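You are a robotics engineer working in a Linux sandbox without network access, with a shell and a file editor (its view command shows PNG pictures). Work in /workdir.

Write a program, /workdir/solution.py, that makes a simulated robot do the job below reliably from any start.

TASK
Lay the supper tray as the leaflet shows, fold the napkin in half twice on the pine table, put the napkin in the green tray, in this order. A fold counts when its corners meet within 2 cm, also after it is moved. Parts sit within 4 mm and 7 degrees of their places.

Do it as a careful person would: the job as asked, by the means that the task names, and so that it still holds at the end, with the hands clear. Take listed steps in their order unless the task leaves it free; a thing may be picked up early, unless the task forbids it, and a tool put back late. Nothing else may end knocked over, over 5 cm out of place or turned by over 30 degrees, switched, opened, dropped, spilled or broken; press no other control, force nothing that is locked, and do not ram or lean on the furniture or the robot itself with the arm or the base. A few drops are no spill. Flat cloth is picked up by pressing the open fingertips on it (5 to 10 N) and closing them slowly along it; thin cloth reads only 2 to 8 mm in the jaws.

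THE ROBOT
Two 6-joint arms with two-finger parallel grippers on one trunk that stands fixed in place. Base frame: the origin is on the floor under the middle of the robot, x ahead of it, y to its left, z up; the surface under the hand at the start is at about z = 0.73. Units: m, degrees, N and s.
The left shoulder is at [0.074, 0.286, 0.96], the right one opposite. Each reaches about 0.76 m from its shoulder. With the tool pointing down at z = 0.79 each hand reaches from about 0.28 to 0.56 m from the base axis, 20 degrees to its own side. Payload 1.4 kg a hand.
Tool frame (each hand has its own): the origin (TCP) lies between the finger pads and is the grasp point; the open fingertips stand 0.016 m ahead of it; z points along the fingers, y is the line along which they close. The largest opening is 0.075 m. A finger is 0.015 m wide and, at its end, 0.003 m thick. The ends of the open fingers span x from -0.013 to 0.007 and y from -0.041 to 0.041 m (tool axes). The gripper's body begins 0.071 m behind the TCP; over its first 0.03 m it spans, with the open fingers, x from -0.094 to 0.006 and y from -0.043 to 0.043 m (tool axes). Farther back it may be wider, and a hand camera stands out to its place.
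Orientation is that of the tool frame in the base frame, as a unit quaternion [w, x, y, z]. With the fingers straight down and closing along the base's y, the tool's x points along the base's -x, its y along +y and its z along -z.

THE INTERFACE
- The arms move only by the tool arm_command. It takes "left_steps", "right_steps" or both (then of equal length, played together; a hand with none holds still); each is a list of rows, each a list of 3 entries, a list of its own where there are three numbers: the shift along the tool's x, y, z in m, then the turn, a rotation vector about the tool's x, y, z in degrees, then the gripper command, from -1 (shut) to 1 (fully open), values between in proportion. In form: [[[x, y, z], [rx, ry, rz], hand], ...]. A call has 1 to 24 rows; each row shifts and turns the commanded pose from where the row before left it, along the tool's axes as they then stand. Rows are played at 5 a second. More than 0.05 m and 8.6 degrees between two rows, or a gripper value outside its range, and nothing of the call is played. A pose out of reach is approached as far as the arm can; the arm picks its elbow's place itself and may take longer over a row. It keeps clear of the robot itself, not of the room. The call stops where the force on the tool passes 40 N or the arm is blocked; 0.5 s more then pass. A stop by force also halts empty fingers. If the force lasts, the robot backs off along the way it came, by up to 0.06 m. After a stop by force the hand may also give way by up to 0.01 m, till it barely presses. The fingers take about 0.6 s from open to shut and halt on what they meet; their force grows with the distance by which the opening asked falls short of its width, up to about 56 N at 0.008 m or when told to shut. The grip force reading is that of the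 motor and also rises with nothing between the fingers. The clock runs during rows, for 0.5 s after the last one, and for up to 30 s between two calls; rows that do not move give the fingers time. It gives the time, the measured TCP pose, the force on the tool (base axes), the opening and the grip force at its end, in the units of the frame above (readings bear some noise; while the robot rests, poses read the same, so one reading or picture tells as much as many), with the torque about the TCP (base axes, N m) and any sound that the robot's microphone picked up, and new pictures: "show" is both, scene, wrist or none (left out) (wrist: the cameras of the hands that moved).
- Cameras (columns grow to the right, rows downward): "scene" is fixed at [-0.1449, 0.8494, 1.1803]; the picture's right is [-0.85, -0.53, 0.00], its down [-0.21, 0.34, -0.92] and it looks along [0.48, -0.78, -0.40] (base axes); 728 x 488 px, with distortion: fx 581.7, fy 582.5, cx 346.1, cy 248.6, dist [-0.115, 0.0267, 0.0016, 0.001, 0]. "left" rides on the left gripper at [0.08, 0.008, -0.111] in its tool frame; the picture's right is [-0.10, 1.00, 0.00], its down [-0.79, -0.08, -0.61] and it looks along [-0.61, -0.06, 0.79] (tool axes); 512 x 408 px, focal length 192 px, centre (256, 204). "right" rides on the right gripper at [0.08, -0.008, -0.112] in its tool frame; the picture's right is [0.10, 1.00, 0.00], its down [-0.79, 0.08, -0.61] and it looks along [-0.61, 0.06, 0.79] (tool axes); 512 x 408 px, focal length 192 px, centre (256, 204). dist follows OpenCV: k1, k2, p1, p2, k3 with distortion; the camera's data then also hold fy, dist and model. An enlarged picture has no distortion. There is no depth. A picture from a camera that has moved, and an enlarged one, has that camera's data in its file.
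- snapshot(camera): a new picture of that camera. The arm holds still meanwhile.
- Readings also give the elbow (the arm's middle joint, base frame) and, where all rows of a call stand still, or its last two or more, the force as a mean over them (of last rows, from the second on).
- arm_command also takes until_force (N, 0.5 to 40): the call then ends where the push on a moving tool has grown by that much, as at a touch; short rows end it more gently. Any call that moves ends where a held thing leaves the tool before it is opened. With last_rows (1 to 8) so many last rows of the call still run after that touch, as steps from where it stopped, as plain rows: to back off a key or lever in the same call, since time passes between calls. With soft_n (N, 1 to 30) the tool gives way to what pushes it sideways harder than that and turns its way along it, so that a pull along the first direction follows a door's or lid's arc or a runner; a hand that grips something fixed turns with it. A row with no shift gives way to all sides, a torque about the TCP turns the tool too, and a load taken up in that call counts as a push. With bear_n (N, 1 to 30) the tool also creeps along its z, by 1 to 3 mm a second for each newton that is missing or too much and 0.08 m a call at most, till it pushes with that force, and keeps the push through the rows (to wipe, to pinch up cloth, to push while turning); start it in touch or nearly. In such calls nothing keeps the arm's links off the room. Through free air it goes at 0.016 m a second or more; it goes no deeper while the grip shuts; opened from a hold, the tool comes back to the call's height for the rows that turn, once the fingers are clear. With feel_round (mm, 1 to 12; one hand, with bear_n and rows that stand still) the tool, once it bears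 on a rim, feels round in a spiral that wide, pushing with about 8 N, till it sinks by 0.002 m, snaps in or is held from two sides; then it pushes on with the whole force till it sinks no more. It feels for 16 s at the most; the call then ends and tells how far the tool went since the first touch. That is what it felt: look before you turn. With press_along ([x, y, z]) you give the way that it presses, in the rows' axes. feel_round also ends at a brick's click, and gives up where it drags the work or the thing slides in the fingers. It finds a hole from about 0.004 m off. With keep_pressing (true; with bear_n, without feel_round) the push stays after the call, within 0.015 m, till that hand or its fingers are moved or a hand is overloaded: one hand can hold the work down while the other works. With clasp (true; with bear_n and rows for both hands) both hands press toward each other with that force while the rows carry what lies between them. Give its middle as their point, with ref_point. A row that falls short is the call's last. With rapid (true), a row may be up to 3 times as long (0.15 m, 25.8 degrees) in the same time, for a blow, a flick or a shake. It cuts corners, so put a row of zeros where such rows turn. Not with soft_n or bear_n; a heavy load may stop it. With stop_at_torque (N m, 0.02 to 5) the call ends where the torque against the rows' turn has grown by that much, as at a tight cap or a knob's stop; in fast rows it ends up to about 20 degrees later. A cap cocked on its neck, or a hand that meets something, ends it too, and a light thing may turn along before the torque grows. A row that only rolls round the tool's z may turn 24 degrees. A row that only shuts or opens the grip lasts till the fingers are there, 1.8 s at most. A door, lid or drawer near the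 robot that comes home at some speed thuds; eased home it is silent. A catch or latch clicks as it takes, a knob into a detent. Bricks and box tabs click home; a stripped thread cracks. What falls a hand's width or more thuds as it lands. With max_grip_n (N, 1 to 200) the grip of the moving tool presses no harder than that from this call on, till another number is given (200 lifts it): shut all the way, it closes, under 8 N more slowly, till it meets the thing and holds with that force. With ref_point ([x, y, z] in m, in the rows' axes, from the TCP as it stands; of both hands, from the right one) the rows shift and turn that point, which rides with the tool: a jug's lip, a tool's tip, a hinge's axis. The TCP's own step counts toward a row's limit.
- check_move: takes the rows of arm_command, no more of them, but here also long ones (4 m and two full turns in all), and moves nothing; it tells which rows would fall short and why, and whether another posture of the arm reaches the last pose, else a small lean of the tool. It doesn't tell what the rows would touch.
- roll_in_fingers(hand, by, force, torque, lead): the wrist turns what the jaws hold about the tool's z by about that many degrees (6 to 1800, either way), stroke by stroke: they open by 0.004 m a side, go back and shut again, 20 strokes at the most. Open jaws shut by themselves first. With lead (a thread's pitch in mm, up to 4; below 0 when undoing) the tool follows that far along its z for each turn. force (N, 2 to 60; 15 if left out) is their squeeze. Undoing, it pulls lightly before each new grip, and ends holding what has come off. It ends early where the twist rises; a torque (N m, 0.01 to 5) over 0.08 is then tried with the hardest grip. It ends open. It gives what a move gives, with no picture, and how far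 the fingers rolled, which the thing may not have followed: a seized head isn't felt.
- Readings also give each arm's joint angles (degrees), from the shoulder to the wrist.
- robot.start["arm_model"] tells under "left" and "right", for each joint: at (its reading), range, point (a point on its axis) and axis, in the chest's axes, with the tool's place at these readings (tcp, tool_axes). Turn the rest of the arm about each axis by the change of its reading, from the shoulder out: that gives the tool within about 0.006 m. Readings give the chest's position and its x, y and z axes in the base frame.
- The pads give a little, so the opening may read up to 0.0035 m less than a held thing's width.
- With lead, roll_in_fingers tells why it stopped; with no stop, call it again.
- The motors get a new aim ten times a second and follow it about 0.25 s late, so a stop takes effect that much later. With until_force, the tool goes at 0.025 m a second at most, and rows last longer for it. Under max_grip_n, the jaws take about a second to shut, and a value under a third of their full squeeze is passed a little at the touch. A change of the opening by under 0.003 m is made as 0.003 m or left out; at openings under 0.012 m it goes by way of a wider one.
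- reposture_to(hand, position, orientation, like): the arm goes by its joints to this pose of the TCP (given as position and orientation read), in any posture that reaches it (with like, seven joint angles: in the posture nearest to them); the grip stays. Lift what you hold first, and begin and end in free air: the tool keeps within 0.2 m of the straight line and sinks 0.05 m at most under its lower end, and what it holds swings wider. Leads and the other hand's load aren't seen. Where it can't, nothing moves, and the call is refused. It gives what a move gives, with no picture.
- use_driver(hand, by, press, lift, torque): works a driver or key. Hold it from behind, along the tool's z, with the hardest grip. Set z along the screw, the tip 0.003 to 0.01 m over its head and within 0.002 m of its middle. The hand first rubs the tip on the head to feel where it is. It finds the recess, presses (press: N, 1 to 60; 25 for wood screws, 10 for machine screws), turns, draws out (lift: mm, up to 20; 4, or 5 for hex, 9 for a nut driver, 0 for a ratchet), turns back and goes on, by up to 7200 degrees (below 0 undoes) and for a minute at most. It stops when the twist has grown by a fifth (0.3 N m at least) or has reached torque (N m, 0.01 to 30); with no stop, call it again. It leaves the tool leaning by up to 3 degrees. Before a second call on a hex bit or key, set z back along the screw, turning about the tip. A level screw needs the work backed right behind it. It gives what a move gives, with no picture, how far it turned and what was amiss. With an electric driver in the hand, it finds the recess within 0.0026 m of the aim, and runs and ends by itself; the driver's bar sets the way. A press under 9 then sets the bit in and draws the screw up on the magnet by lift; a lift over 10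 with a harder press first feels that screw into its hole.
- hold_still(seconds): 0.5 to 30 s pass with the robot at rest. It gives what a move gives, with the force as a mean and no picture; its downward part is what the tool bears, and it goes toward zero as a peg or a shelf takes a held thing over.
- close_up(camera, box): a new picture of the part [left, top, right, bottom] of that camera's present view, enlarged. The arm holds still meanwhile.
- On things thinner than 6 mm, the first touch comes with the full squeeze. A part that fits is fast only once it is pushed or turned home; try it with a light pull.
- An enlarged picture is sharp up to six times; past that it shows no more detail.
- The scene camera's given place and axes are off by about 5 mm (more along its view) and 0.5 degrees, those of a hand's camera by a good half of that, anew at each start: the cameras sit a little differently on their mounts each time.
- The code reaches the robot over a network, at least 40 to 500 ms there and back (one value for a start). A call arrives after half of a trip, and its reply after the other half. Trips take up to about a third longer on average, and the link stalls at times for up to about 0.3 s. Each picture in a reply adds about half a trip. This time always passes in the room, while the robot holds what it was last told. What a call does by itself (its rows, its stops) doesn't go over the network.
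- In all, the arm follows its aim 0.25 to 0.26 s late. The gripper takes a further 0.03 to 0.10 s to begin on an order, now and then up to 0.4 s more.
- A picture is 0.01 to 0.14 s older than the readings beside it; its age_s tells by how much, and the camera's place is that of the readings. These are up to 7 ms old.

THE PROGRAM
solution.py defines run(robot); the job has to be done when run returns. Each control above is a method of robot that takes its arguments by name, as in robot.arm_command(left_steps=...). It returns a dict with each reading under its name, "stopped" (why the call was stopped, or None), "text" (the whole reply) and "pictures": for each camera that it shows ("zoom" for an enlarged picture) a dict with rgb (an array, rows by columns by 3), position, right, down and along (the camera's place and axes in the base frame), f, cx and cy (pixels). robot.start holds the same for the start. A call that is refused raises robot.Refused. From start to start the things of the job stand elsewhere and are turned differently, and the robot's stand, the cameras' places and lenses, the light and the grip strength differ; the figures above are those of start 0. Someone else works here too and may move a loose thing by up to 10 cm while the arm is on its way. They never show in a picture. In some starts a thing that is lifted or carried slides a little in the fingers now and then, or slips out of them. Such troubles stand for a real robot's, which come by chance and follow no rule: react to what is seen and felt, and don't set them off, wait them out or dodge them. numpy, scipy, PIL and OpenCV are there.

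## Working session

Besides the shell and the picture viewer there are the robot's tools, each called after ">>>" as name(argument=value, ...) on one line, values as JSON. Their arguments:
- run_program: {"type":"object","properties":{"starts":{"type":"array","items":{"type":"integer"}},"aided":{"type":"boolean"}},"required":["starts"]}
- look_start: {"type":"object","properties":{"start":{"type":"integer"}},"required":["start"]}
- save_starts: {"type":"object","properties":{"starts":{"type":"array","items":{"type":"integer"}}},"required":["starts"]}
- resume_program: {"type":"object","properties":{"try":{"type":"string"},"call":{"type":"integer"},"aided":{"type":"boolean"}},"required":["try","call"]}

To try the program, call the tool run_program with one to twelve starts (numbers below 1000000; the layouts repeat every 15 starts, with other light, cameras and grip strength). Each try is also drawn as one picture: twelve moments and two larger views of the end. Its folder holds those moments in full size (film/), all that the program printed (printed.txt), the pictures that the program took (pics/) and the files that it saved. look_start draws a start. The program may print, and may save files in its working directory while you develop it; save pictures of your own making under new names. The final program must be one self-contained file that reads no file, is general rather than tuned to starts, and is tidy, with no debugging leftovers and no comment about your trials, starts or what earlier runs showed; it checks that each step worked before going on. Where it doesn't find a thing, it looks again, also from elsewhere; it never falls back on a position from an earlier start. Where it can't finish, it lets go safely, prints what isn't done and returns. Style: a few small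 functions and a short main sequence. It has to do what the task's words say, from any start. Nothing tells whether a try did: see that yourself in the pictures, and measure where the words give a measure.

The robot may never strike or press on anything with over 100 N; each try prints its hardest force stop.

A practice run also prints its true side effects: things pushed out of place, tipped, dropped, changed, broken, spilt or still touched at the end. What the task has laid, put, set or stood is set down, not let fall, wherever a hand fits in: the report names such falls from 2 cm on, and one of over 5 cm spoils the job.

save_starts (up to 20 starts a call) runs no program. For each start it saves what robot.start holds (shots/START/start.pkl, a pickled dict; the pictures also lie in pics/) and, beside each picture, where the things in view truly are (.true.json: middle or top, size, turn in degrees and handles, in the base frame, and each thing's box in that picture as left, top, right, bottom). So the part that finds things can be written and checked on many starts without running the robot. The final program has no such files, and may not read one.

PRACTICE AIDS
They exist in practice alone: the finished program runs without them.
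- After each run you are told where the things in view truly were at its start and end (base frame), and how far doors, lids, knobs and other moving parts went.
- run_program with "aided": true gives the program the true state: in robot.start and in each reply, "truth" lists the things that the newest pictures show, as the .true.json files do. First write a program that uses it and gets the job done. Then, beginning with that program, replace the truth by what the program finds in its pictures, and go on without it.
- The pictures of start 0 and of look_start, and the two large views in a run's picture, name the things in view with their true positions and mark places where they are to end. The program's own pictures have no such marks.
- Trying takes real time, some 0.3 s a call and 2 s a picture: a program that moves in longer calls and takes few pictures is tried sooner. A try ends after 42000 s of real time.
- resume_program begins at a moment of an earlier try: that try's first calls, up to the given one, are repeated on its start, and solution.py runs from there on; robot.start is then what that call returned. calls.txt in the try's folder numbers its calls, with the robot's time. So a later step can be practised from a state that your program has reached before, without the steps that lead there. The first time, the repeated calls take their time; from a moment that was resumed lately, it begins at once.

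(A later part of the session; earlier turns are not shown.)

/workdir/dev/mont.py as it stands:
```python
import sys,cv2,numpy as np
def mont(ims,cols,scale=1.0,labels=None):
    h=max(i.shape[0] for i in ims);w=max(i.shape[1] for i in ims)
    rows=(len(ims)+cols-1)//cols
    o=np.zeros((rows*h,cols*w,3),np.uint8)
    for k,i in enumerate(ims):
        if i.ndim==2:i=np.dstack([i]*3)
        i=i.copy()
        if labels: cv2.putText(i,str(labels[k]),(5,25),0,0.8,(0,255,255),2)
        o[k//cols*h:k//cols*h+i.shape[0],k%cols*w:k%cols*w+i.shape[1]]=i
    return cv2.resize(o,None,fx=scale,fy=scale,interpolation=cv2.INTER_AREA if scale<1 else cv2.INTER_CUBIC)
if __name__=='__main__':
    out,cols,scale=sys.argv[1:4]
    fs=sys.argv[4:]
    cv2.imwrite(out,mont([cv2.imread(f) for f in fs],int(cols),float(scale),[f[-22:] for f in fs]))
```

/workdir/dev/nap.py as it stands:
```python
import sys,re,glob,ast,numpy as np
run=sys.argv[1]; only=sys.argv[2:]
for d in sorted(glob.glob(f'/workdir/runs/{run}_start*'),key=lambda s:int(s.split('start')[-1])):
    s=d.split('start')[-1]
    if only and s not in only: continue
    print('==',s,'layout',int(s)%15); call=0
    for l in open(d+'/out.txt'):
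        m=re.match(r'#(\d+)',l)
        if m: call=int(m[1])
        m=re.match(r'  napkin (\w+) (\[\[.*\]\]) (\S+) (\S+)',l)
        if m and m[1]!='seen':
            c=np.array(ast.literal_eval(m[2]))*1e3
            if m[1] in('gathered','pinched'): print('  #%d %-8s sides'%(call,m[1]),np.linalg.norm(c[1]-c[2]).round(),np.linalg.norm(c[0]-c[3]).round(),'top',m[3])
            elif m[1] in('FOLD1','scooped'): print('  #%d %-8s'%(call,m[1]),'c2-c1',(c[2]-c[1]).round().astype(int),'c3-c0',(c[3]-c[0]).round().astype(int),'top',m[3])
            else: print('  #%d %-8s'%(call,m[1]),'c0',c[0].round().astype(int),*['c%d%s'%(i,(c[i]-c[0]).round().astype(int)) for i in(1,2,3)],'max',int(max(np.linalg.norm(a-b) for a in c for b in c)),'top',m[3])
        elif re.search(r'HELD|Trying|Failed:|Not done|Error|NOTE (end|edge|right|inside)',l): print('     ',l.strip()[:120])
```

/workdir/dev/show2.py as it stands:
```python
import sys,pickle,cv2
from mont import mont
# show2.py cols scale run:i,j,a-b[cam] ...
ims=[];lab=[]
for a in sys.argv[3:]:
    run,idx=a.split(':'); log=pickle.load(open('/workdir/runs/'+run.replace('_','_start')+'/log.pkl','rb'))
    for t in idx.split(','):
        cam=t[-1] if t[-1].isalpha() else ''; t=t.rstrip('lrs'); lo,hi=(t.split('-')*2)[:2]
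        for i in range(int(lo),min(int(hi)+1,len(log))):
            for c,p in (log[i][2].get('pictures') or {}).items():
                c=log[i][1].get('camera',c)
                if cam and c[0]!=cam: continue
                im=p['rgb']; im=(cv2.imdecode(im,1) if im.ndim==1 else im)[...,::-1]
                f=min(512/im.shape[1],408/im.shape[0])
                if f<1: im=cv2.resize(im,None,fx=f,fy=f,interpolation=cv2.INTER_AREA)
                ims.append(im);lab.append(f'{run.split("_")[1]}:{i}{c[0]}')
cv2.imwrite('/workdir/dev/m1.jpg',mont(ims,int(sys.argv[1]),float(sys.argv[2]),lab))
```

```bash
cd /workdir && python3 dev/nap.py 034 | cut -c1-150
```

```text
== 150 layout 0
  #213 gathered sides 289.0 290.0 top 0.746
      HELD [1.9, 1.6] [5.7, 7.8]
  #216 pinched  sides 289.0 283.0 top 0.747
  #221 FOLD1    c2-c1 [-2  5 -1] c3-c0 [-7  6 -1] top 0.744
      NOTE end 3
      HELD [1.9] [7.1]
  #232 scooped  c2-c1 [13 -8 -1] c3-c0 [-21 -10   0] top 0.754
      NOTE right end [ 23. 188.]
  #235 down     c0 [ 626 -271  731] c1[-58  71  31] c2[-27  44   7] c3[-21 -10   0] max 96 top 0.771
  #239 FOLD2    c0 [ 626 -271  731] c1[-26 -18   1] c2[-21  40   3] c3[-21 -10   0] max 58 top 0.769
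  #242 pinned   c0 [ 625 -271  731] c1[-25 -19   1] c2[-21  40   3] c3[-21 -10   0] max 59 top 0.768
      NOTE edge 7
      HELD 2.6
  #249 held     c0 [ 626 -271  731] c1[-24 -16   0] c2[-20  39   2] c3[-22 -10   0] max 55 top 0.767
  #263 carried  c0 [583 272 736] c1[-18 -14   1] c2[-22  14   4] c3[-17 -18   0] max 32 top 0.775
      NOTE inside 1.0 6743
  #270 TRAY     c0 [583 272 736] c1[-17 -14   1] c2[-21  13   4] c3[-17 -18   0] max 31 top 0.77
== 151 layout 1
  #215 gathered sides 289.0 291.0 top 0.746
      HELD [1.8, 1.8] [5.0, 8.7]
  #218 pinched  sides 287.0 282.0 top 0.75
  #223 FOLD1    c2-c1 [-4  7  0] c3-c0 [-3  9  0] top 0.744
      NOTE end -1
      HELD [2.4] [10.7]
  #234 scooped  c2-c1 [-10   3   1] c3-c0 [-5  5 -1] top 0.755
      NOTE right end [  8. 177.]
  #237 down     c0 [ 558 -289  731] c1[-19  86  32] c2[-29  85  17] c3[-5  7  0] max 93 top 0.768
  #241 FOLD2    c0 [ 558 -289  731] c1[ 3 -7  1] c2[-3 -1  2] c3[-5  7  0] max 16 top 0.75
  #244 pinned   c0 [ 558 -289  732] c1[ 4 -7  0] c2[-3 -1  1] c3[-5  7 -1] max 16 top 0.75
      NOTE edge 9
      HELD 2.4
  #251 held     c0 [ 558 -289  731] c1[ 4 -6  1] c2[-3  0  2] c3[-5  7  0] max 15 top 0.754
  #265 carried  c0 [361 220 737] c1[3 2 0] c2[-4  7  1] c3[-5  3 -1] max 8 top 0.772
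      NOTE inside 1.0 6364
  #272 TRAY     c0 [361 220 737] c1[3 2 0] c2[-4  7  1] c3[-5  3 -1] max 8 top 0.754
== 152 layout 2
      Trying again: the napkin does not lie flat under the hands
      Trying again: the napkin does not lie flat under the hands
      Trying again: the napkin does not lie flat under the hands
  #641 gathered sides 287.0 279.0 top 0.755
      HELD [1.8, 1.7] [5.8, 7.9]
  #644 pinched  sides 281.0 273.0 top 0.753
      Not done: the first fold, the second fold, putting the napkin in the green tray (the ridge is not in the napkin's middle
== 153 layout 3
  #211 gathered sides 289.0 284.0 top 0.746
      HELD [1.9, 1.9] [6.8, 7.1]
  #214 pinched  sides 286.0 280.0 top 0.749
  #219 FOLD1    c2-c1 [-6  6  0] c3-c0 [-7  9  0] top 0.743
      NOTE end -1
      HELD [3.0] [8.0]
  #230 scooped  c2-c1 [-4  1  0] c3-c0 [-11   3   0] top 0.758
      NOTE right end [ 10. 185.]
  #233 down     c0 [ 559 -292  731] c1[-19  81  16] c2[-21  80  14] c3[-11   5   0] max 84 top 0.773
  #237 FOLD2    c0 [ 559 -292  731] c1[-1 -5  2] c2[-7  9 15] c3[-11   5   0] max 20 top 0.765
  #240 pinned   c0 [ 558 -292  732] c1[ 0 -6  4] c2[-12  22  31] c3[-10   5  -1] max 40 top 0.765
      NOTE edge 0
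      HELD 2.2
  #247 held     c0 [ 558 -293  731] c1[-1 -6  2] c2[-12  23  32] c3[-11   5   0] max 43 top 0.763
  #261 carried  c0 [433 252 737] c1[2 3 0] c2[ 4 24  1] c3[-11   2  -1] max 26 top 0.777
      NOTE inside 1.0 7110
  #268 TRAY     c0 [433 252 737] c1[2 3 0] c2[ 5 24  1] c3[-11   2  -1] max 27 top 0.761
== 154 layout 4
      Trying the tea cup again: the tea cup is no longer there
      Trying again: a stroke was stopped: stopped in row 5 (left hand): the held thing left the tool; the commanded pose is no
      Trying again: a stroke was stopped: stopped in row 4 (left hand): the held thing left the tool; the commanded pose is no
      Trying again: a stroke was stopped: stopped in row 4 (left hand): the held thing left the tool; the commanded pose is no
  #316 gathered sides 289.0 298.0 top 0.745
      HELD [1.8, 1.8] [5.1, 6.2]
  #319 pinched  sides 286.0 282.0 top 0.746
  #324 FOLD1    c2-c1 [-4  1 -1] c3-c0 [-4 13  0] top 0.744
      NOTE end 7
      HELD [1.7] [8.6]
  #335 scooped  c2-c1 [ 4  1 -1] c3-c0 [-5 10  0] top 0.745
      NOTE right end [  7. 242.]
  #338 down     c0 [ 651 -253  731] c1[-52  92   1] c2[ 27 183   0] c3[-4 13  0] max 184 top 0.773
      Trying again: the napkin's corners do not meet
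      Trying again: the napkin's corners do not meet
      Trying again: the napkin's corners do not meet
      Not done: putting the napkin in the green tray (the napkin's corners do not meet)
== 156 layout 6
  #213 gathered sides 290.0 287.0 top 0.748
      HELD [1.9, 1.9] [6.1, 5.5]
  #216 pinched  sides 285.0 270.0 top 0.749
      Trying again: the napkin is not in sight
  #228 gathered sides 288.0 288.0 top 0.748
      HELD [1.7, 1.7] [7.9, 8.9]
  #231 pinched  sides 287.0 265.0 top 0.748
      Trying again: the napkin is not in sight
  #243 gathered sides 287.0 284.0 top 0.747
      HELD [1.9, 1.9] [5.8, 10.0]
  #245 pinched  sides 288.0 273.0 top 0.751
      Trying again: the napkin is not in sight
  #257 gathered sides 289.0 279.0 top 0.746
      HELD [1.9, 1.9] [4.5, 6.6]
  #260 pinched  sides 284.0 278.0 top 0.746
      Not done: the first fold, the second fold, putting the napkin in the green tray (the napkin is not in sight)
== 158 layout 8
      Trying the relish dish again: the relish dish is no longer there
  #224 gathered sides 290.0 290.0 top 0.746
      HELD [1.9, 1.8] [8.1, 8.7]
  #227 pinched  sides 287.0 283.0 top 0.75
  #232 FOLD1    c2-c1 [-4  7  0] c3-c0 [-1  7 -1] top 0.743
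      NOTE end 2
      HELD [1.9] [13.1]
  #243 scooped  c2-c1 [-17   2   0] c3-c0 [-1  7 -1] top 0.749
      NOTE right end [-87. 118.]
  #245 down     c0 [ 561 -382  732] c1[-10 133  32] c2[-40 143   8] c3[-2  7 -1] max 148 top 0.764
  #249 FOLD2    c0 [ 561 -382  732] c1[-1 57  0] c2[-10  61   4] c3[-2  7 -1] max 61 top 0.756
  #252 pinned   c0 [ 559 -383  732] c1[ 1 57  0] c2[-8 62  4] c3[-1  7 -1] max 62 top 0.755
      NOTE edge 16
      HELD 1.6
  #259 held     c0 [ 558 -384  732] c1[ 2 56  0] c2[-1 65  3] c3[ 0  7 -1] max 65 top 0.765
  #274 carried  c0 [411 206 769] c1[  8  46 -33] c2[ 23  80 -32] c3[-4  1 -6] max 89 top 0.774
      NOTE inside 1.0 7351
  #281 TRAY     c0 [411 206 769] c1[  8  45 -33] c2[ 23  79 -33] c3[-4  1 -6] max 88 top 0.774
== 160 layout 10
  #219 gathered sides 288.0 289.0 top 0.749
      HELD [1.8, 1.6] [7.1, 7.3]
  #221 pinched  sides 275.0 275.0 top 0.75
      Trying again: the napkin is not in sight
      Trying again: a pose is out of reach
  #233 gathered sides 279.0 286.0 top 0.747
      HELD [2.2, 1.6] [3.9, 5.0]
  #236 pinched  sides 251.0 279.0 top 0.755
      Trying again: the napkin is not in sight
      Not done: the first fold, the second fold, putting the napkin in the green tray (the napkin does not lie flat under the 
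== 161 layout 11
  #218 gathered sides 291.0 290.0 top 0.746
      HELD [1.8, 1.8] [7.4, 7.5]
  #221 pinched  sides 287.0 282.0 top 0.751
  #226 FOLD1    c2-c1 [-8  6  1] c3-c0 [-6  7  0] top 0.745
      NOTE end 0
      HELD [2.3] [9.1]
  #237 scooped  c2-c1 [-6  2  0] c3-c0 [-10   4  -1] top 0.758
      NOTE right end [ 10. 188.]
  #240 down     c0 [ 564 -294  732] c1[-31  82  14] c2[-32  80  12] c3[-9  6 -1] max 88 top 0.773
  #244 FOLD2    c0 [ 564 -294  732] c1[-2 -6 -1] c2[-12   6   2] c3[-9  6 -1] max 15 top 0.763
  #247 pinned   c0 [ 564 -294  732] c1[-2 -6 -1] c2[-14   6   6] c3[-9  6 -1] max 18 top 0.761
      NOTE edge 4
      HELD 8.3
  #254 held     c0 [ 564 -294  732] c1[-2 -6 -1] c2[-13   7   7] c3[-9  6 -1] max 18 top 0.768
  #268 carried  c0 [385 260 737] c1[0 0 1] c2[ 1 27  1] c3[-11   8  -1] max 27 top 0.764
      NOTE inside 1.0 6838
  #275 TRAY     c0 [385 260 737] c1[0 0 1] c2[ 1 27  2] c3[-11   8  -1] max 27 top 0.764
== 162 layout 12
      Trying again: the napkin does not lie flat under the hands
  #234 gathered sides 295.0 291.0 top 0.747
      HELD [1.7, 1.9] [11.0, 6.3]
  #237 pinched  sides 284.0 282.0 top 0.748
      Trying again: the ridge is not in the napkin's middle
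  #254 gathered sides 291.0 286.0 top 0.748
      HELD [1.9, 1.9] [7.4, 5.3]
  #257 pinched  sides 284.0 282.0 top 0.748
      Trying again: the ridge is not in the napkin's middle
  #274 gathered sides 292.0 288.0 top 0.749
      HELD [1.7, 1.9] [11.1, 5.2]
  #277 pinched  sides 282.0 281.0 top 0.749
      Not done: the first fold, the second fold, putting the napkin in the green tray (the ridge is not in the napkin's middle
== 163 layout 13
  #267 gathered sides 288.0 290.0 top 0.746
      HELD [1.8, 1.8] [4.5, 7.0]
  #270 pinched  sides 287.0 283.0 top 0.747
  #275 FOLD1    c2-c1 [-6  4  0] c3-c0 [-6  7  0] top 0.744
      NOTE end -1
      HELD [3.2] [7.6]
  #286 scooped  c2-c1 [-7  1  0] c3-c0 [-8  4 -1] top 0.752
      NOTE right end [  7. 181.]
  #289 down     c0 [ 558 -291  732] c1[-13  80  19] c2[-17  78  16] c3[-8  5 -1] max 83 top 0.772
  #293 FOLD2    c0 [ 558 -291  732] c1[ 1 -8  0] c2[0 5 7] c3[-8  5 -1] max 15 top 0.763
  #296 pinned   c0 [ 557 -292  732] c1[ 2 -8  0] c2[1 5 2] c3[-7  6 -1] max 16 top 0.763
      NOTE edge 7
      HELD 8.0
  #303 held     c0 [ 557 -292  732] c1[ 3 -7  0] c2[1 7 2] c3[-7  6 -1] max 16 top 0.765
  #317 carried  c0 [435 248 736] c1[1 0 1] c2[ 4 26  3] c3[-8 11  0] max 26 top 0.773
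      NOTE inside 1.0 7212
  #324 TRAY     c0 [435 248 736] c1[0 0 1] c2[ 4 25  2] c3[-8 11  0] max 25 top 0.767
== 164 layout 14
  #220 gathered sides 288.0 291.0 top 0.746
      HELD [1.9, 1.9] [7.8, 8.3]
  #223 pinched  sides 288.0 281.0 top 0.749
  #228 FOLD1    c2-c1 [-3  4  0] c3-c0 [-2  9  0] top 0.744
      NOTE end -1
      HELD [10.6] [10.9]
  #239 scooped  c2-c1 [  0  12 -26] c3-c0 [-3  6 -1] top 0.763
      Trying again: the fingers do not hold the two layers neatly
  #241 FOLD1    c2-c1 [-3  4  0] c3-c0 [-3  7 -1] top 0.745
      NOTE end -2
      HELD [2.7] [6.0]
  #252 scooped  c2-c1 [ -4  12 -32] c3-c0 [-5  4 -1] top 0.763
      NOTE right end [  8. 181.]
  #255 down     c0 [ 611 -280  732] c1[-19  67  43] c2[-33  79   2] c3[-4  5 -1] max 85 top 0.778
  #259 FOLD2    c0 [ 612 -280  732] c1[-13  -8  -1] c2[-13   0   2] c3[-5  5 -1] max 15 top 0.754
  #262 pinned   c0 [ 611 -280  732] c1[-12  -8   0] c2[-11   0   2] c3[-4  5 -1] max 15 top 0.753
      NOTE edge -4
      HELD 2.3
  #269 held     c0 [ 611 -281  732] c1[-11  -8   0] c2[-10   6   3] c3[-4  5 -1] max 14 top 0.754
  #283 carried  c0 [454 146 737] c1[-8  0  1] c2[-5 20  2] c3[-8  0 -1] max 20 top 0.772
      NOTE inside 0.997 6495
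  #290 TRAY     c0 [454 146 737] c1[-8  0  1] c2[-5 20  2] c3[-8 -1 -1] max 21 top 0.765
```

```bash
cd /workdir && grep -E "NOTE (lever|caught|spread)" runs/034_start154/out.txt | head -40
```

```text
   NOTE spread [-3. -3.  8.] gain 20 slack 1 [0, 2] 
   NOTE spread [-4. -9.  3.] gain 10 slack 20 [0, 2] caught
   NOTE spread [  0. -16.   5.] gain 25 slack 17 [0, 2] 
   NOTE spread [ -1. -12.   0.] gain 9 slack 11 [0, 2] caught
   NOTE spread [ -2. -19.   3.] gain 21 slack 18 [1, 2] 
   NOTE spread [ -0. -15.   0.] gain 10 slack 6 [0, 2] caught
   NOTE spread [  1. -19.   1.] gain 17 slack 12 [0, 2] 
   NOTE spread [-7. -7.  3.] gain 10 slack 14 [0, 2] 
   NOTE spread [-5. -6.  4.] gain 10 slack 17 [0, 2] caught
   NOTE lever 0.5 -0.7 0.0016 [ 10. -38.   2.]
   NOTE caught [ -16. -102.    5.] [0.424, 0.245, 0.745] -79.0 0
   NOTE lever 0.5 5.1 0.0016 [ 11. -36.   2.]
   NOTE caught [ -17. -103.    5.] [0.424, 0.245, 0.745] -79.0 0
   NOTE lever 0.7 10.4 0.0017 [ 11. -38.   3.]
   NOTE caught [ -17. -103.    5.] [0.424, 0.245, 0.745] -79.0 0
   NOTE lever 0.7 16.0 0.0017 [ 11. -41.   4.]
   NOTE caught [ -22. -110.    1.] [0.424, 0.245, 0.745] -79.0 0
   NOTE lever 0.7 22.1 0.0016 [ 11. -42.   5.]
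   NOTE caught [ -22. -114.    1.] [0.424, 0.245, 0.745] -79.0 0
   NOTE lever 1 29.0 0.0016 [ 11. -44.   7.]
   NOTE caught [ -24. -120.    1.] [0.424, 0.247, 0.745] -79.0 0
   NOTE lever 1.3 36.4 0.0016 [ 11. -45.   9.]
   NOTE caught [ -23. -124.    2.] [0.423, 0.249, 0.745] -80.0 0
   NOTE lever 1.6 43.9 0.0016 [ 10. -44.  12.]
   NOTE caught [ -30. -109.    1.] [0.423, 0.249, 0.745] -80.0 0
   NOTE spread [ 3. -7.  5.] gain 19 slack 44 [1, 2] 
   NOTE spread [  8. -25.  -3.] gain 16 slack 12 [0, 2] 
   NOTE spread [-3. -1.  2.] gain 3 slack 14 [0, 2] 
   NOTE spread [-5.  1.  3.] gain 4 slack 14 [0, 2] 
   NOTE spread [ 2. -1. -1.] gain 0 slack 5 [1, 3] 
```

```bash
cd /workdir/dev; grep wall ../runs/034_start*/out.txt | grep cpu; grep -A4 "^#237\|^#257" ../runs/034_start162/out.txt | cut -c1-200 | head; grep " side " ../runs/034_start16[02]/out.txt ../runs/034_start15[26]/out.txt| cut -c12-; python3 show2.py 4 0.8 034_156:216 034_160:221 034_162:237,257
```

```text
../runs/034_start150/out.txt:wall 1285.018294095993 cpu 29.688672564
../runs/034_start151/out.txt:wall 1366.7318360805511 cpu 29.479936072
../runs/034_start152/out.txt:wall 5194.089535713196 cpu 116.67439146699999
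../runs/034_start153/out.txt:wall 1526.5366840362549 cpu 28.920499533
../runs/034_start154/out.txt:wall 1697.1229782104492 cpu 43.160057209
../runs/034_start156/out.txt:wall 1348.2813622951508 cpu 36.64025347
../runs/034_start158/out.txt:wall 1399.2603995800018 cpu 30.347639442
../runs/034_start160/out.txt:wall 1374.610286474228 cpu 41.175185369000005
../runs/034_start161/out.txt:wall 1508.1617352962494 cpu 29.637696071
../runs/034_start162/out.txt:wall 1491.5494558811188 cpu 39.988056412
../runs/034_start163/out.txt:wall 1620.5577416419983 cpu 30.284531875
../runs/034_start164/out.txt:wall 1528.1686217784882 cpu 31.275351888
#237 t=313.7 {'show': 'wrist'}  l4 [0.536 0.046 0.759] F[-1.0, 0.5, -0.4] o=1.7 g=51 r4 [ 0.528 -0.243  0.751] F[0.9, 0.5, -0.6] o=1.9 g=51
   HELD [1.7, 1.9] [11.0, 6.3]
  napkin pinched [[0.673, -0.264, 0.731], [0.66, 0.059, 0.731], [0.376, 0.056, 0.731], [0.391, -0.267, 0.731]] 0.748 0.93
   side left -149 125
   side right -147 141
--
#257 t=364.3 {'show': 'wrist'}  l4 [0.543 0.04  0.756] F[1.1, -0.8, -0.7] o=1.9 g=51 r4 [ 0.524 -0.244  0.75 ] F[0.4, 0.0, -0.4] o=1.9 g=51
   HELD [1.9, 1.9] [7.4, 5.3]
  napkin pinched [[0.668, -0.271, 0.731], [0.668, 0.053, 0.731], [0.384, 0.057, 0.731], [0.386, -0.266, 0.731]] 0.748 0.92
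   side left -146 126
_start160/out.txt:   side left -159 155
_start160/out.txt:   side right -158 162
_start160/out.txt:   side left -160 150
_start160/out.txt:   side right -157 157
_start160/out.txt:   side left -160 148
_start160/out.txt:   side right -151 150
_start162/out.txt:   side left -140 165
_start162/out.txt:   side left -142 166
_start162/out.txt:   side right -158 164
_start162/out.txt:   side left -149 125
_start162/out.txt:   side right -147 141
_start162/out.txt:   side left -143 164
_start162/out.txt:   side right -156 163
_start162/out.txt:   side left -146 126
_start162/out.txt:   side right -147 140
_start162/out.txt:   side left -142 166
_start162/out.txt:   side right -157 161
_start162/out.txt:   side left -146 124
_start162/out.txt:   side right -146 140
_start152/out.txt:   side left -146 157
_start152/out.txt:   side left -155 150
_start152/out.txt:   side left -155 150
_start152/out.txt:   side left -157 149
_start152/out.txt:   side right -175 152
_start152/out.txt:   side left -145 139
_start152/out.txt:   side right -162 140
_start156/out.txt:   side left -157 164
_start156/out.txt:   side right -156 157
_start156/out.txt:   side left -164 159
_start156/out.txt:   side right -155 159
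_start156/out.txt:   side left -161 157
_start156/out.txt:   side right -159 156
_start156/out.txt:   side left -162 158
_start156/out.txt:   side right -159 155
```

View /workdir/dev/m1.jpg

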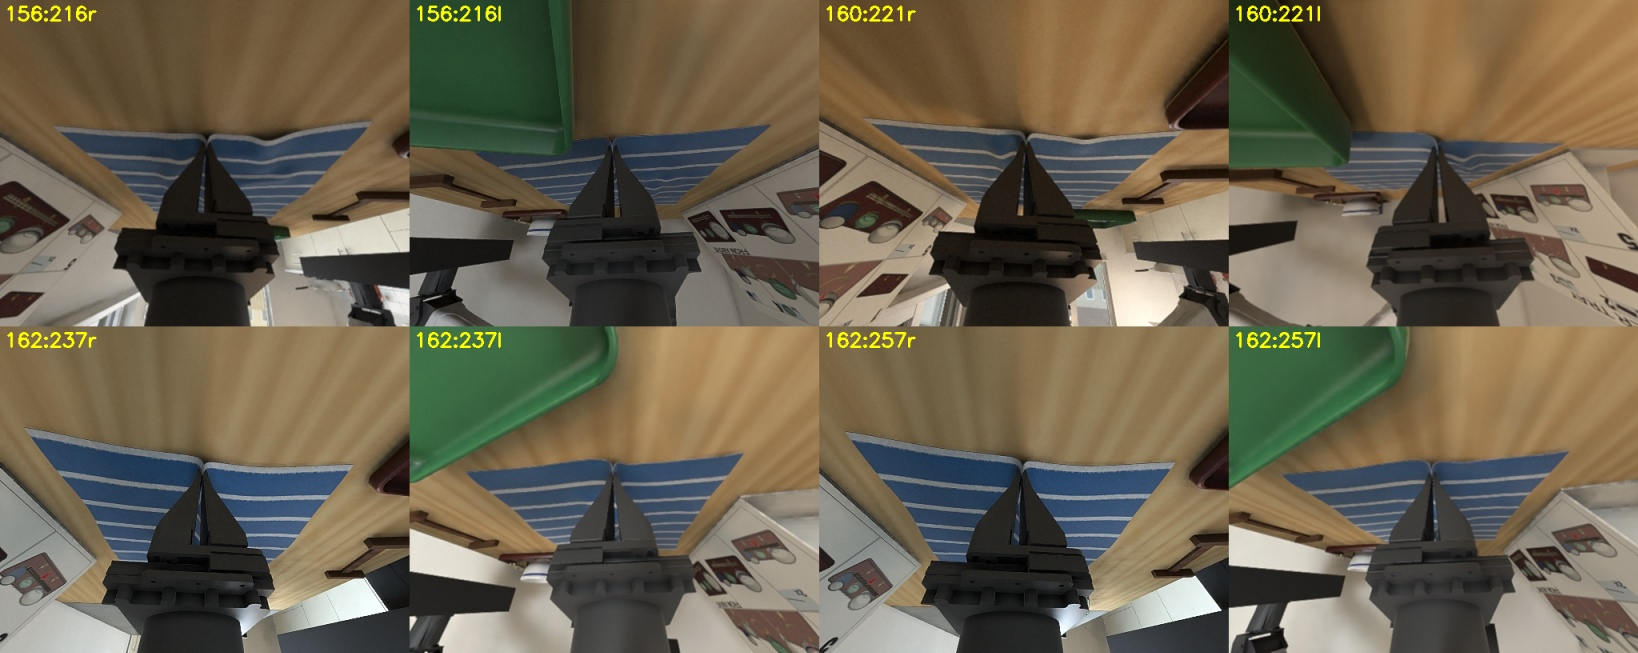

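```bash
cd /workdir/dev && python3 show2.py 5 0.78 034_161:244,251,253,254,268,275 034_163:293,300,302,303,317,324 034_164:259,266,268,269,283,290 034_151:241,248,250,251,265,272
```

```text
(no output)
```

View /workdir/dev/m1.jpg

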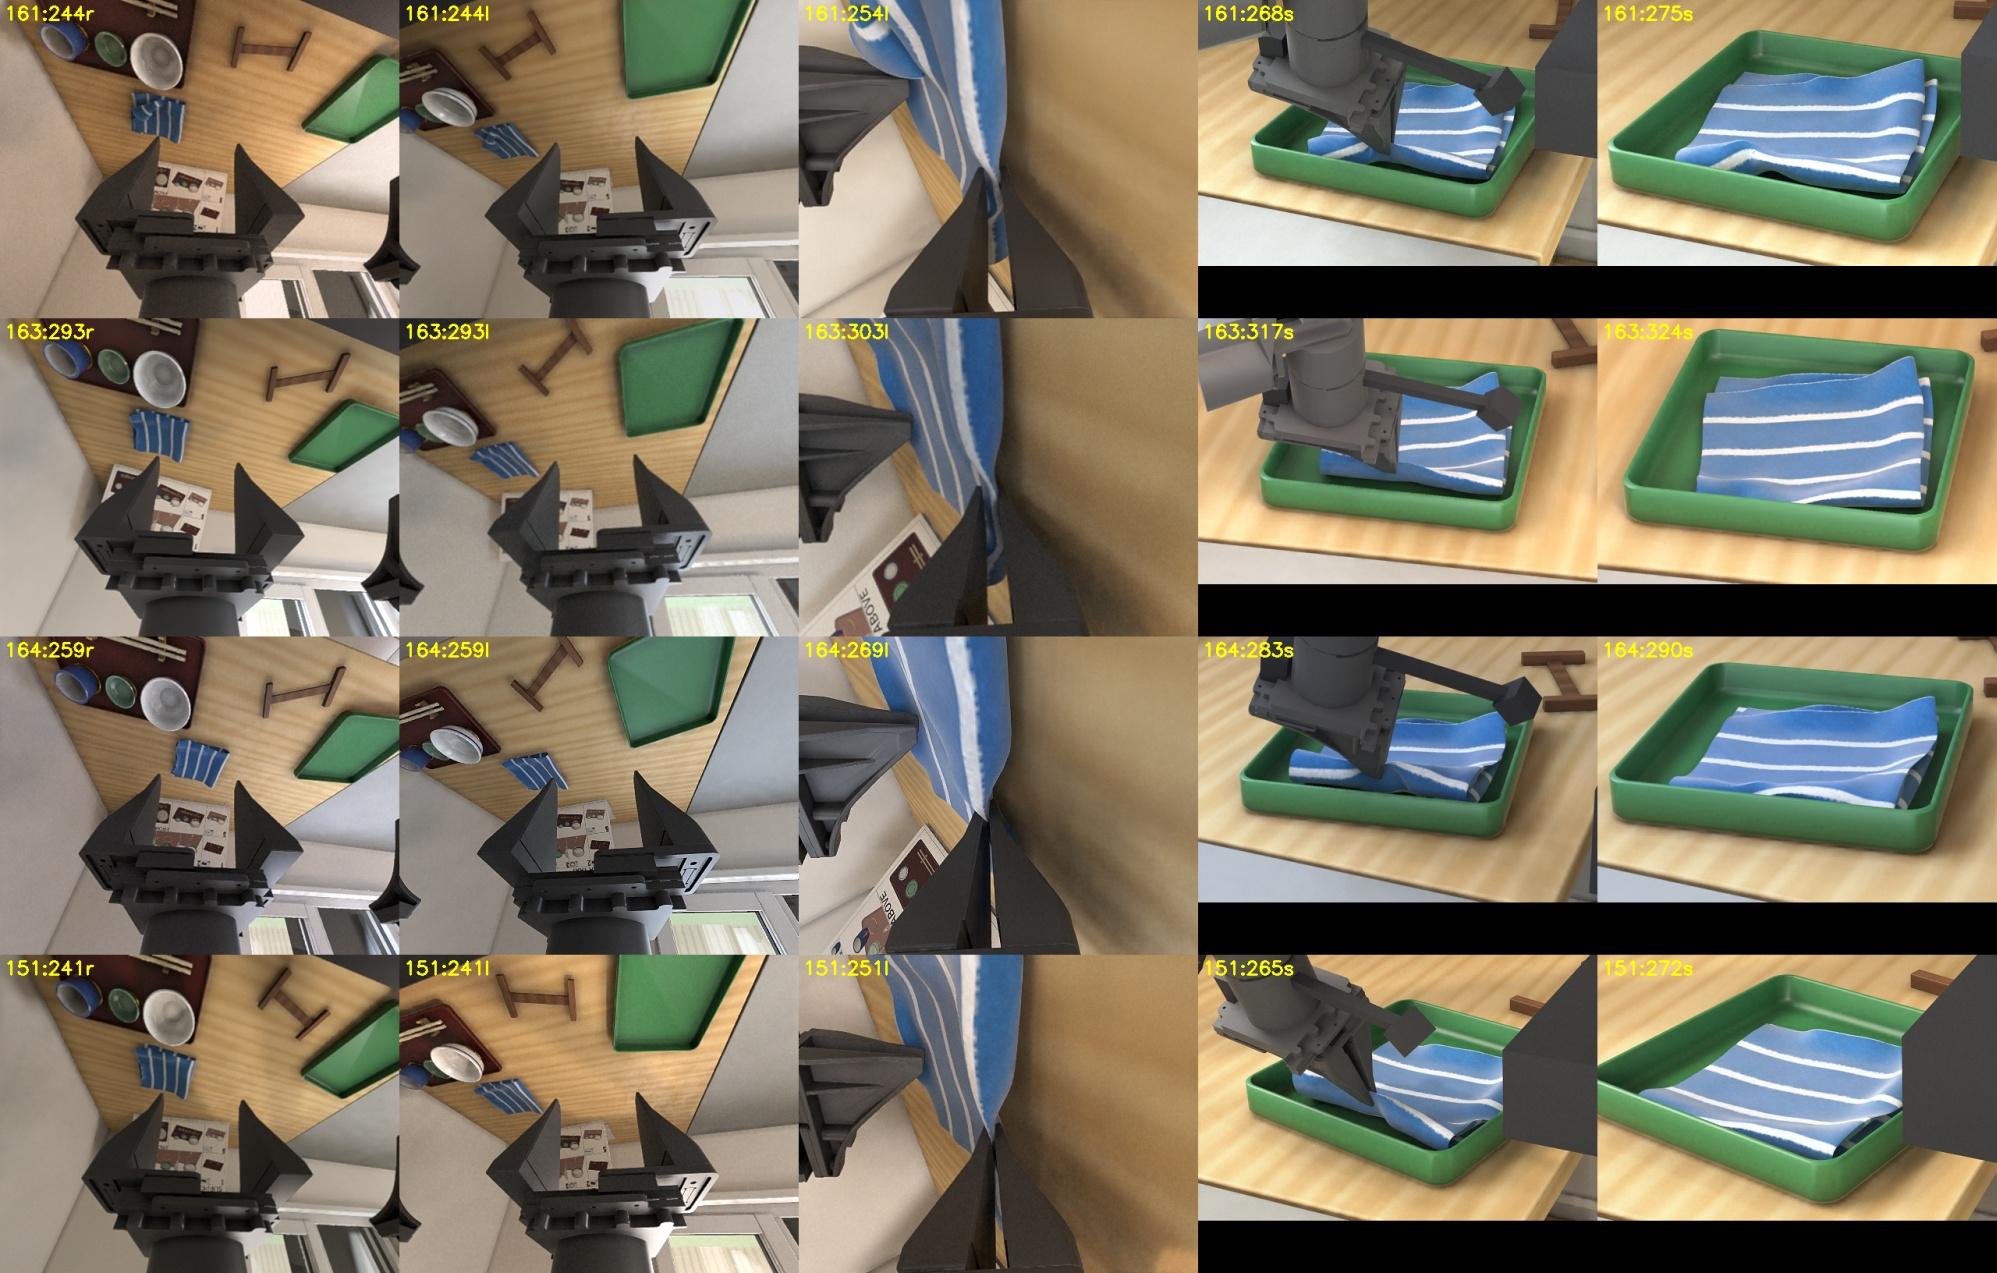

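```bash
cd /workdir/dev
python3 show2.py 6 0.64 034_150:223,226,230,232,233,239r 034_154:326,329,333,335,336,342r 034_158:234,237,241,243,244,249r 034_161:228,231,235,237,238,244r 034_164:243,246,250,252,253,259r; cd ..; for r in 030 031 032; do python3 dev/nap.py $r | grep -E "==|HELD \[[0-9.]*\] |scooped|FOLD2|TRAY" | cut -c1-110 | sed 's/c0 \[[^]]*\] c1/c1/; s/  */ /g' | tr '\n' ' ' | sed 's/== /\n/g'; done | grep HELD; sed -n '/FOLD1/,/FOLD2/p' runs/034_start150/out.txt | grep -v "fit\|napkin" | cut -c1-140
```

```text
106 layout 1  HELD [2.2] [10.9]  #478 scooped c2-c1 [ 1 2 -1] c3-c0 [-7 2 -1] top 0.755  #485 FOLD2 c1[-11 0 1] c2[-14 9 4] c3[-8 2 -1] max 17 top 0.758  #508 TRAY c1[-9 5 1] c2[ 0 27 2] c3[-10 -1 0] max 29 top 0.766 
108 layout 3  HELD [2.4] [7.9]  #298 scooped c2-c1 [-13 3 0] c3-c0 [-6 7 -1] top 0.757  #305 FOLD2 c1[-5 4 2] c2[-19 9 3] c3[-6 9 0] max 21 top 0.752  #328 TRAY c1[-7 4 1] c2[-3 33 3] c3[-5 11 0] max 33 top 0.762 
112 layout 7  HELD [1.9] [7.9]  #213 scooped c2-c1 [-2 0 0] c3-c0 [-6 7 0] top 0.757  HELD [1.9] [10.1]  #226 scooped c2-c1 [ 2 2 -1] c3-c0 [-7 3 -1] top 0.761  HELD [1.9] [11.0]  #238 scooped c2-c1 [ 0 0 -5] c3-c0 [-10 -1 0] top 0.765  HELD [2.2] [7.9]  #251 scooped c2-c1 [ 4 0 -8] c3-c0 [-13 -3 0] top 0.765  #258 FOLD2 c1[-13 -3 2] c2[-17 10 9] c3[-13 -2 0] max 21 top 0.766  #281 TRAY c1[-12 3 2] c2[-10 25 2] c3[-12 -5 0] max 30 top 0.765 
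114 layout 9  HELD [2.6] [8.1]  #243 scooped c2-c1 [-10 2 0] c3-c0 [-4 5 -1] top 0.749  #250 FOLD2 c1[-11 1 1] c2[-18 7 2] c3[-5 6 -1] max 19 top 0.771  #273 TRAY c1[-13 5 1] c2[-4 30 1] c3[-3 5 -1] max 30 top 0.774 
118 layout 13  HELD [2.5] [11.5]  #160 scooped c2-c1 [-5 -1 0] c3-c0 [-11 1 0] top 0.756  #167 FOLD2 c1[-1 3 2] c2[-5 15 3] c3[-11 2 0] max 16 top 0.758  #190 TRAY c1[-4 5 1] c2[-2 28 3] c3[-12 -6 0] max 35 top 0.763 
119 layout 14  HELD [1.8] [12.8]  #288 scooped c2-c1 [-13 7 -4] c3-c0 [-2 8 -1] top 0.755  HELD [2.0] [7.3]  #301 scooped c2-c1 [ -7 10 -22] c3-c0 [-4 4 -1] top 0.762  HELD [2.0] [14.7]  #313 scooped c2-c1 [ -5 6 -14] c3-c0 [-6 2 -1] top 0.767  HELD [1.8] [10.5]  #325 scooped c2-c1 [ -6 3 -11] c3-c0 [-7 1 -1] top 0.76 
132 layout 12  HELD [2.5] [10.7]  #514 scooped c2-c1 [-6 0 0] c3-c0 [-10 3 -1] top 0.754  #521 FOLD2 c1[-16 0 2] c2[-19 14 3] c3[-10 4 0] max 23 top 0.764  #544 TRAY c1[-18 -5 2] c2[-23 18 3] c3[-9 -6 0] max 29 top 0.767 
136 layout 1  HELD [2.3] [12.1]  #240 scooped c2-c1 [-4 1 0] c3-c0 [-7 3 -1] top 0.757  #248 FOLD2 c1[-1 -9 0] c2[-5 2 4] c3[-7 5 0] max 15 top 0.758  #260 FOLD2 c1[-3 0 2] c2[-11 20 2] c3[-10 2 0] max 22 top 0.761  #265 FOLD2 c1[-3 0 2] c2[-11 20 2] c3[-10 2 0] max 22 top 0.761  #270 FOLD2 c1[-3 0 2] c2[-11 20 2] c3[-10 2 0] max 22 top 0.761 
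137 layout 2  HELD [2.6] [5.2]  #261 scooped c2-c1 [-4 1 0] c3-c0 [-5 3 -1] top 0.749  #269 FOLD2 c1[ 1 -4 0] c2[-1 5 2] c3[-5 5 -1] max 10 top 0.751  #286 TRAY c1[1 1 1] c2[10 22 0] c3[-6 1 -1] max 26 top 0.762 
138 layout 3  HELD [2.4] [9.3]  #245 scooped c2-c1 [-5 2 0] c3-c0 [-9 6 -1] top 0.754  #257 FOLD2 c1[-2 -4 1] c2[-6 7 3] c3[-8 10 0] max 15 top 0.752  #259 FOLD2 c1[-2 -4 1] c2[-6 7 3] c3[-8 10 0] max 15 top 0.752  #261 FOLD2 c1[-2 -4 1] c2[-6 7 3] c3[-8 10 0] max 15 top 0.752  #263 FOLD2 c1[-2 -4 1] c2[-6 7 3] c3[-8 10 0] max 15 top 0.752 
140 layout 5  HELD [2.6] [6.0]  #226 scooped c2-c1 [-6 0 0] c3-c0 [-8 2 -1] top 0.748  #234 FOLD2 c1[2 1 0] c2[-5 4 4] c3[-8 3 -1] max 10 top 0.753  #252 TRAY c1[1 4 1] c2[-6 5 2] c3[-7 -1 -1] max 9 top 0.758 
141 layout 6  HELD [2.4] [12.2]  #273 scooped c2-c1 [-6 2 -1] c3-c0 [-9 4 -1] top 0.755  #285 FOLD2 c1[-188 2 42] c2[-223 6 26] c3[-9 -5 -1] max 224 top 0.774  #287 FOLD2 c1[-188 2 42] c2[-223 6 26] c3[-9 -5 -1] max 224 top 0.774  #289 FOLD2 c1[-188 2 42] c2[-223 6 26] c3[-9 -5 -1] max 224 top 0.774  #291 FOLD2 c1[-188 2 42] c2[-223 6 26] c3[-9 -5 -1] max 224 top 0.774 
142 layout 7  HELD [2.7] [7.5]  #233 scooped c2-c1 [-4 -1 0] c3-c0 [-8 2 -1] top 0.751  #241 FOLD2 c1[ -3 -13 -1] c2[-4 -5 1] c3[-9 3 -1] max 17 top 0.751  #258 TRAY c1[-2 1 1] c2[-3 10 2] c3[-7 3 -1] max 10 top 0.755 
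144 layout 9  HELD [2.5] [7.3]  #229 scooped c2-c1 [-6 0 0] c3-c0 [-9 4 -1] top 0.752  #237 FOLD2 c1[ -5 -10 -1] c2[-6 0 1] c3[-10 5 -1] max 15 top 0.762  #254 TRAY c1[-4 1 1] c2[-5 10 2] c3[-8 3 -1] max 11 top 0.76 
147 layout 12  HELD [2.8] [7.9]  #250 scooped c2-c1 [-1 1 0] c3-c0 [-10 1 -1] top 0.752  #262 FOLD2 c1[ 0 -2 1] c2[0 7 3] c3[-10 4 0] max 11 top 0.759  #280 TRAY c1[-1 2 1] c2[-1 32 0] c3[-11 -2 -1] max 35 top 0.764 
148 layout 13  HELD [2.2] [6.3]  #224 scooped c2-c1 [-11 2 0] c3-c0 [-8 4 -1] top 0.751  #232 FOLD2 c1[ 3 -6 1] c2[-6 0 3] c3[-8 5 0] max 15 top 0.76  #250 TRAY c1[1 3 1] c2[-6 8 2] c3[-8 2 -1] max 10 top 0.758 
149 layout 14  HELD [2.2] [10.5]  #248 scooped c2-c1 [ 0 3 -1] c3-c0 [-1 4 -1] top 0.755  #260 FOLD2 c1[0 0 1] c2[-2 10 3] c3[-1 6 0] max 10 top 0.758  #277 TRAY c1[0 4 0] c2[ 5 29 1] c3[-6 1 -1] max 30 top 0.765 
#222 t=245.9   l2 [0.302 0.201 1.018] F[2.3, -1.8, 1.5] o=74.9 g=0
   reaching right 2 1
#223 t=249.7 {'show': 'wrist'}  r16 [0.533 0.007 0.792] F[-1.1, -0.3, -0.4] o=51.8 g=0
   NOTE end 3
#224 t=250.9 {'max_grip_n': 200}  r2 [0.539 0.011 0.768] F[2.3, 1.4, -1.3] o=51.8 g=0
#225 t=252.7   r6 [0.539 0.013 0.748] F[-3.3, -3.1, 9.8] o=51.8 g=0
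   drift press [ 2.9 -1.4  5.1][ 0.  -0.6 -0.1]
#226 close_up {'camera': 'right', 'box': [126, 70, 386, 278]}
#227 t=254.8   r7 [0.54  0.012 0.747] F[1.2, 2.9, 4.6] o=20.8 g=0
   drift ease [1.3 3.5 0. ][ 0.8 -0.3  0.1]
#228 t=256.2   r4 [0.541 0.01  0.749] F[1.8, 2.2, 0.9] o=20.5 g=0
#229 close_up {'camera': 'right', 'box': [126, 70, 386, 278]}
#230 t=257.0   r1 [0.539 0.008 0.749] F[-2.7, -1.3, 0.3] o=20.5 g=0
   steer [-2.2 -2.  -4.3]
#231 t=258.8   r4 [0.541 0.006 0.753] F[1.1, 0.9, 0.5] o=1.9 g=56
   HELD [1.9] [7.1]
#232 close_up {'camera': 'right', 'box': [126, 70, 386, 278]}
   reaching right 0 1
#233 t=264.3   r24 [ 0.536 -0.215  0.789] F[0.5, 0.6, -0.3] o=1.9 g=56
#234 t=265.0 {'show': 'wrist'}  r1 [ 0.536 -0.214  0.79 ] F[0.8, -0.5, -0.9] o=1.9 g=56
   NOTE right end [ 23. 188.]
#235 t=266.5   r4 [ 0.538 -0.235  0.768] F[-0.2, 0.3, 0.0] o=1.9 g=56
#236 t=267.5   r2 [ 0.539 -0.237  0.762] F[0.2, 0.9, -0.2] o=16.0 g=0
#237 t=271.1   r15 [ 0.536 -0.25   0.838] F[2.4, 0.4, -0.7] o=16.0 g=0
#238 close_up {'camera': 'scene', 'box': [263, 176, 393, 263]}
#239 t=274.0 {'show': 'wrist'}  l11 [0.317 0.166 1.024] F[-0.6, -0.6, 0.0] o=74.9 g=0 r11 [ 0.318 -0.142  1.03 ] F[-0.2, -0.7, -0.6] o=74.9 
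   corners [[643, -115], [465, -111], [467, -273], [609, -289]] [1, 1, 1, 1]
```

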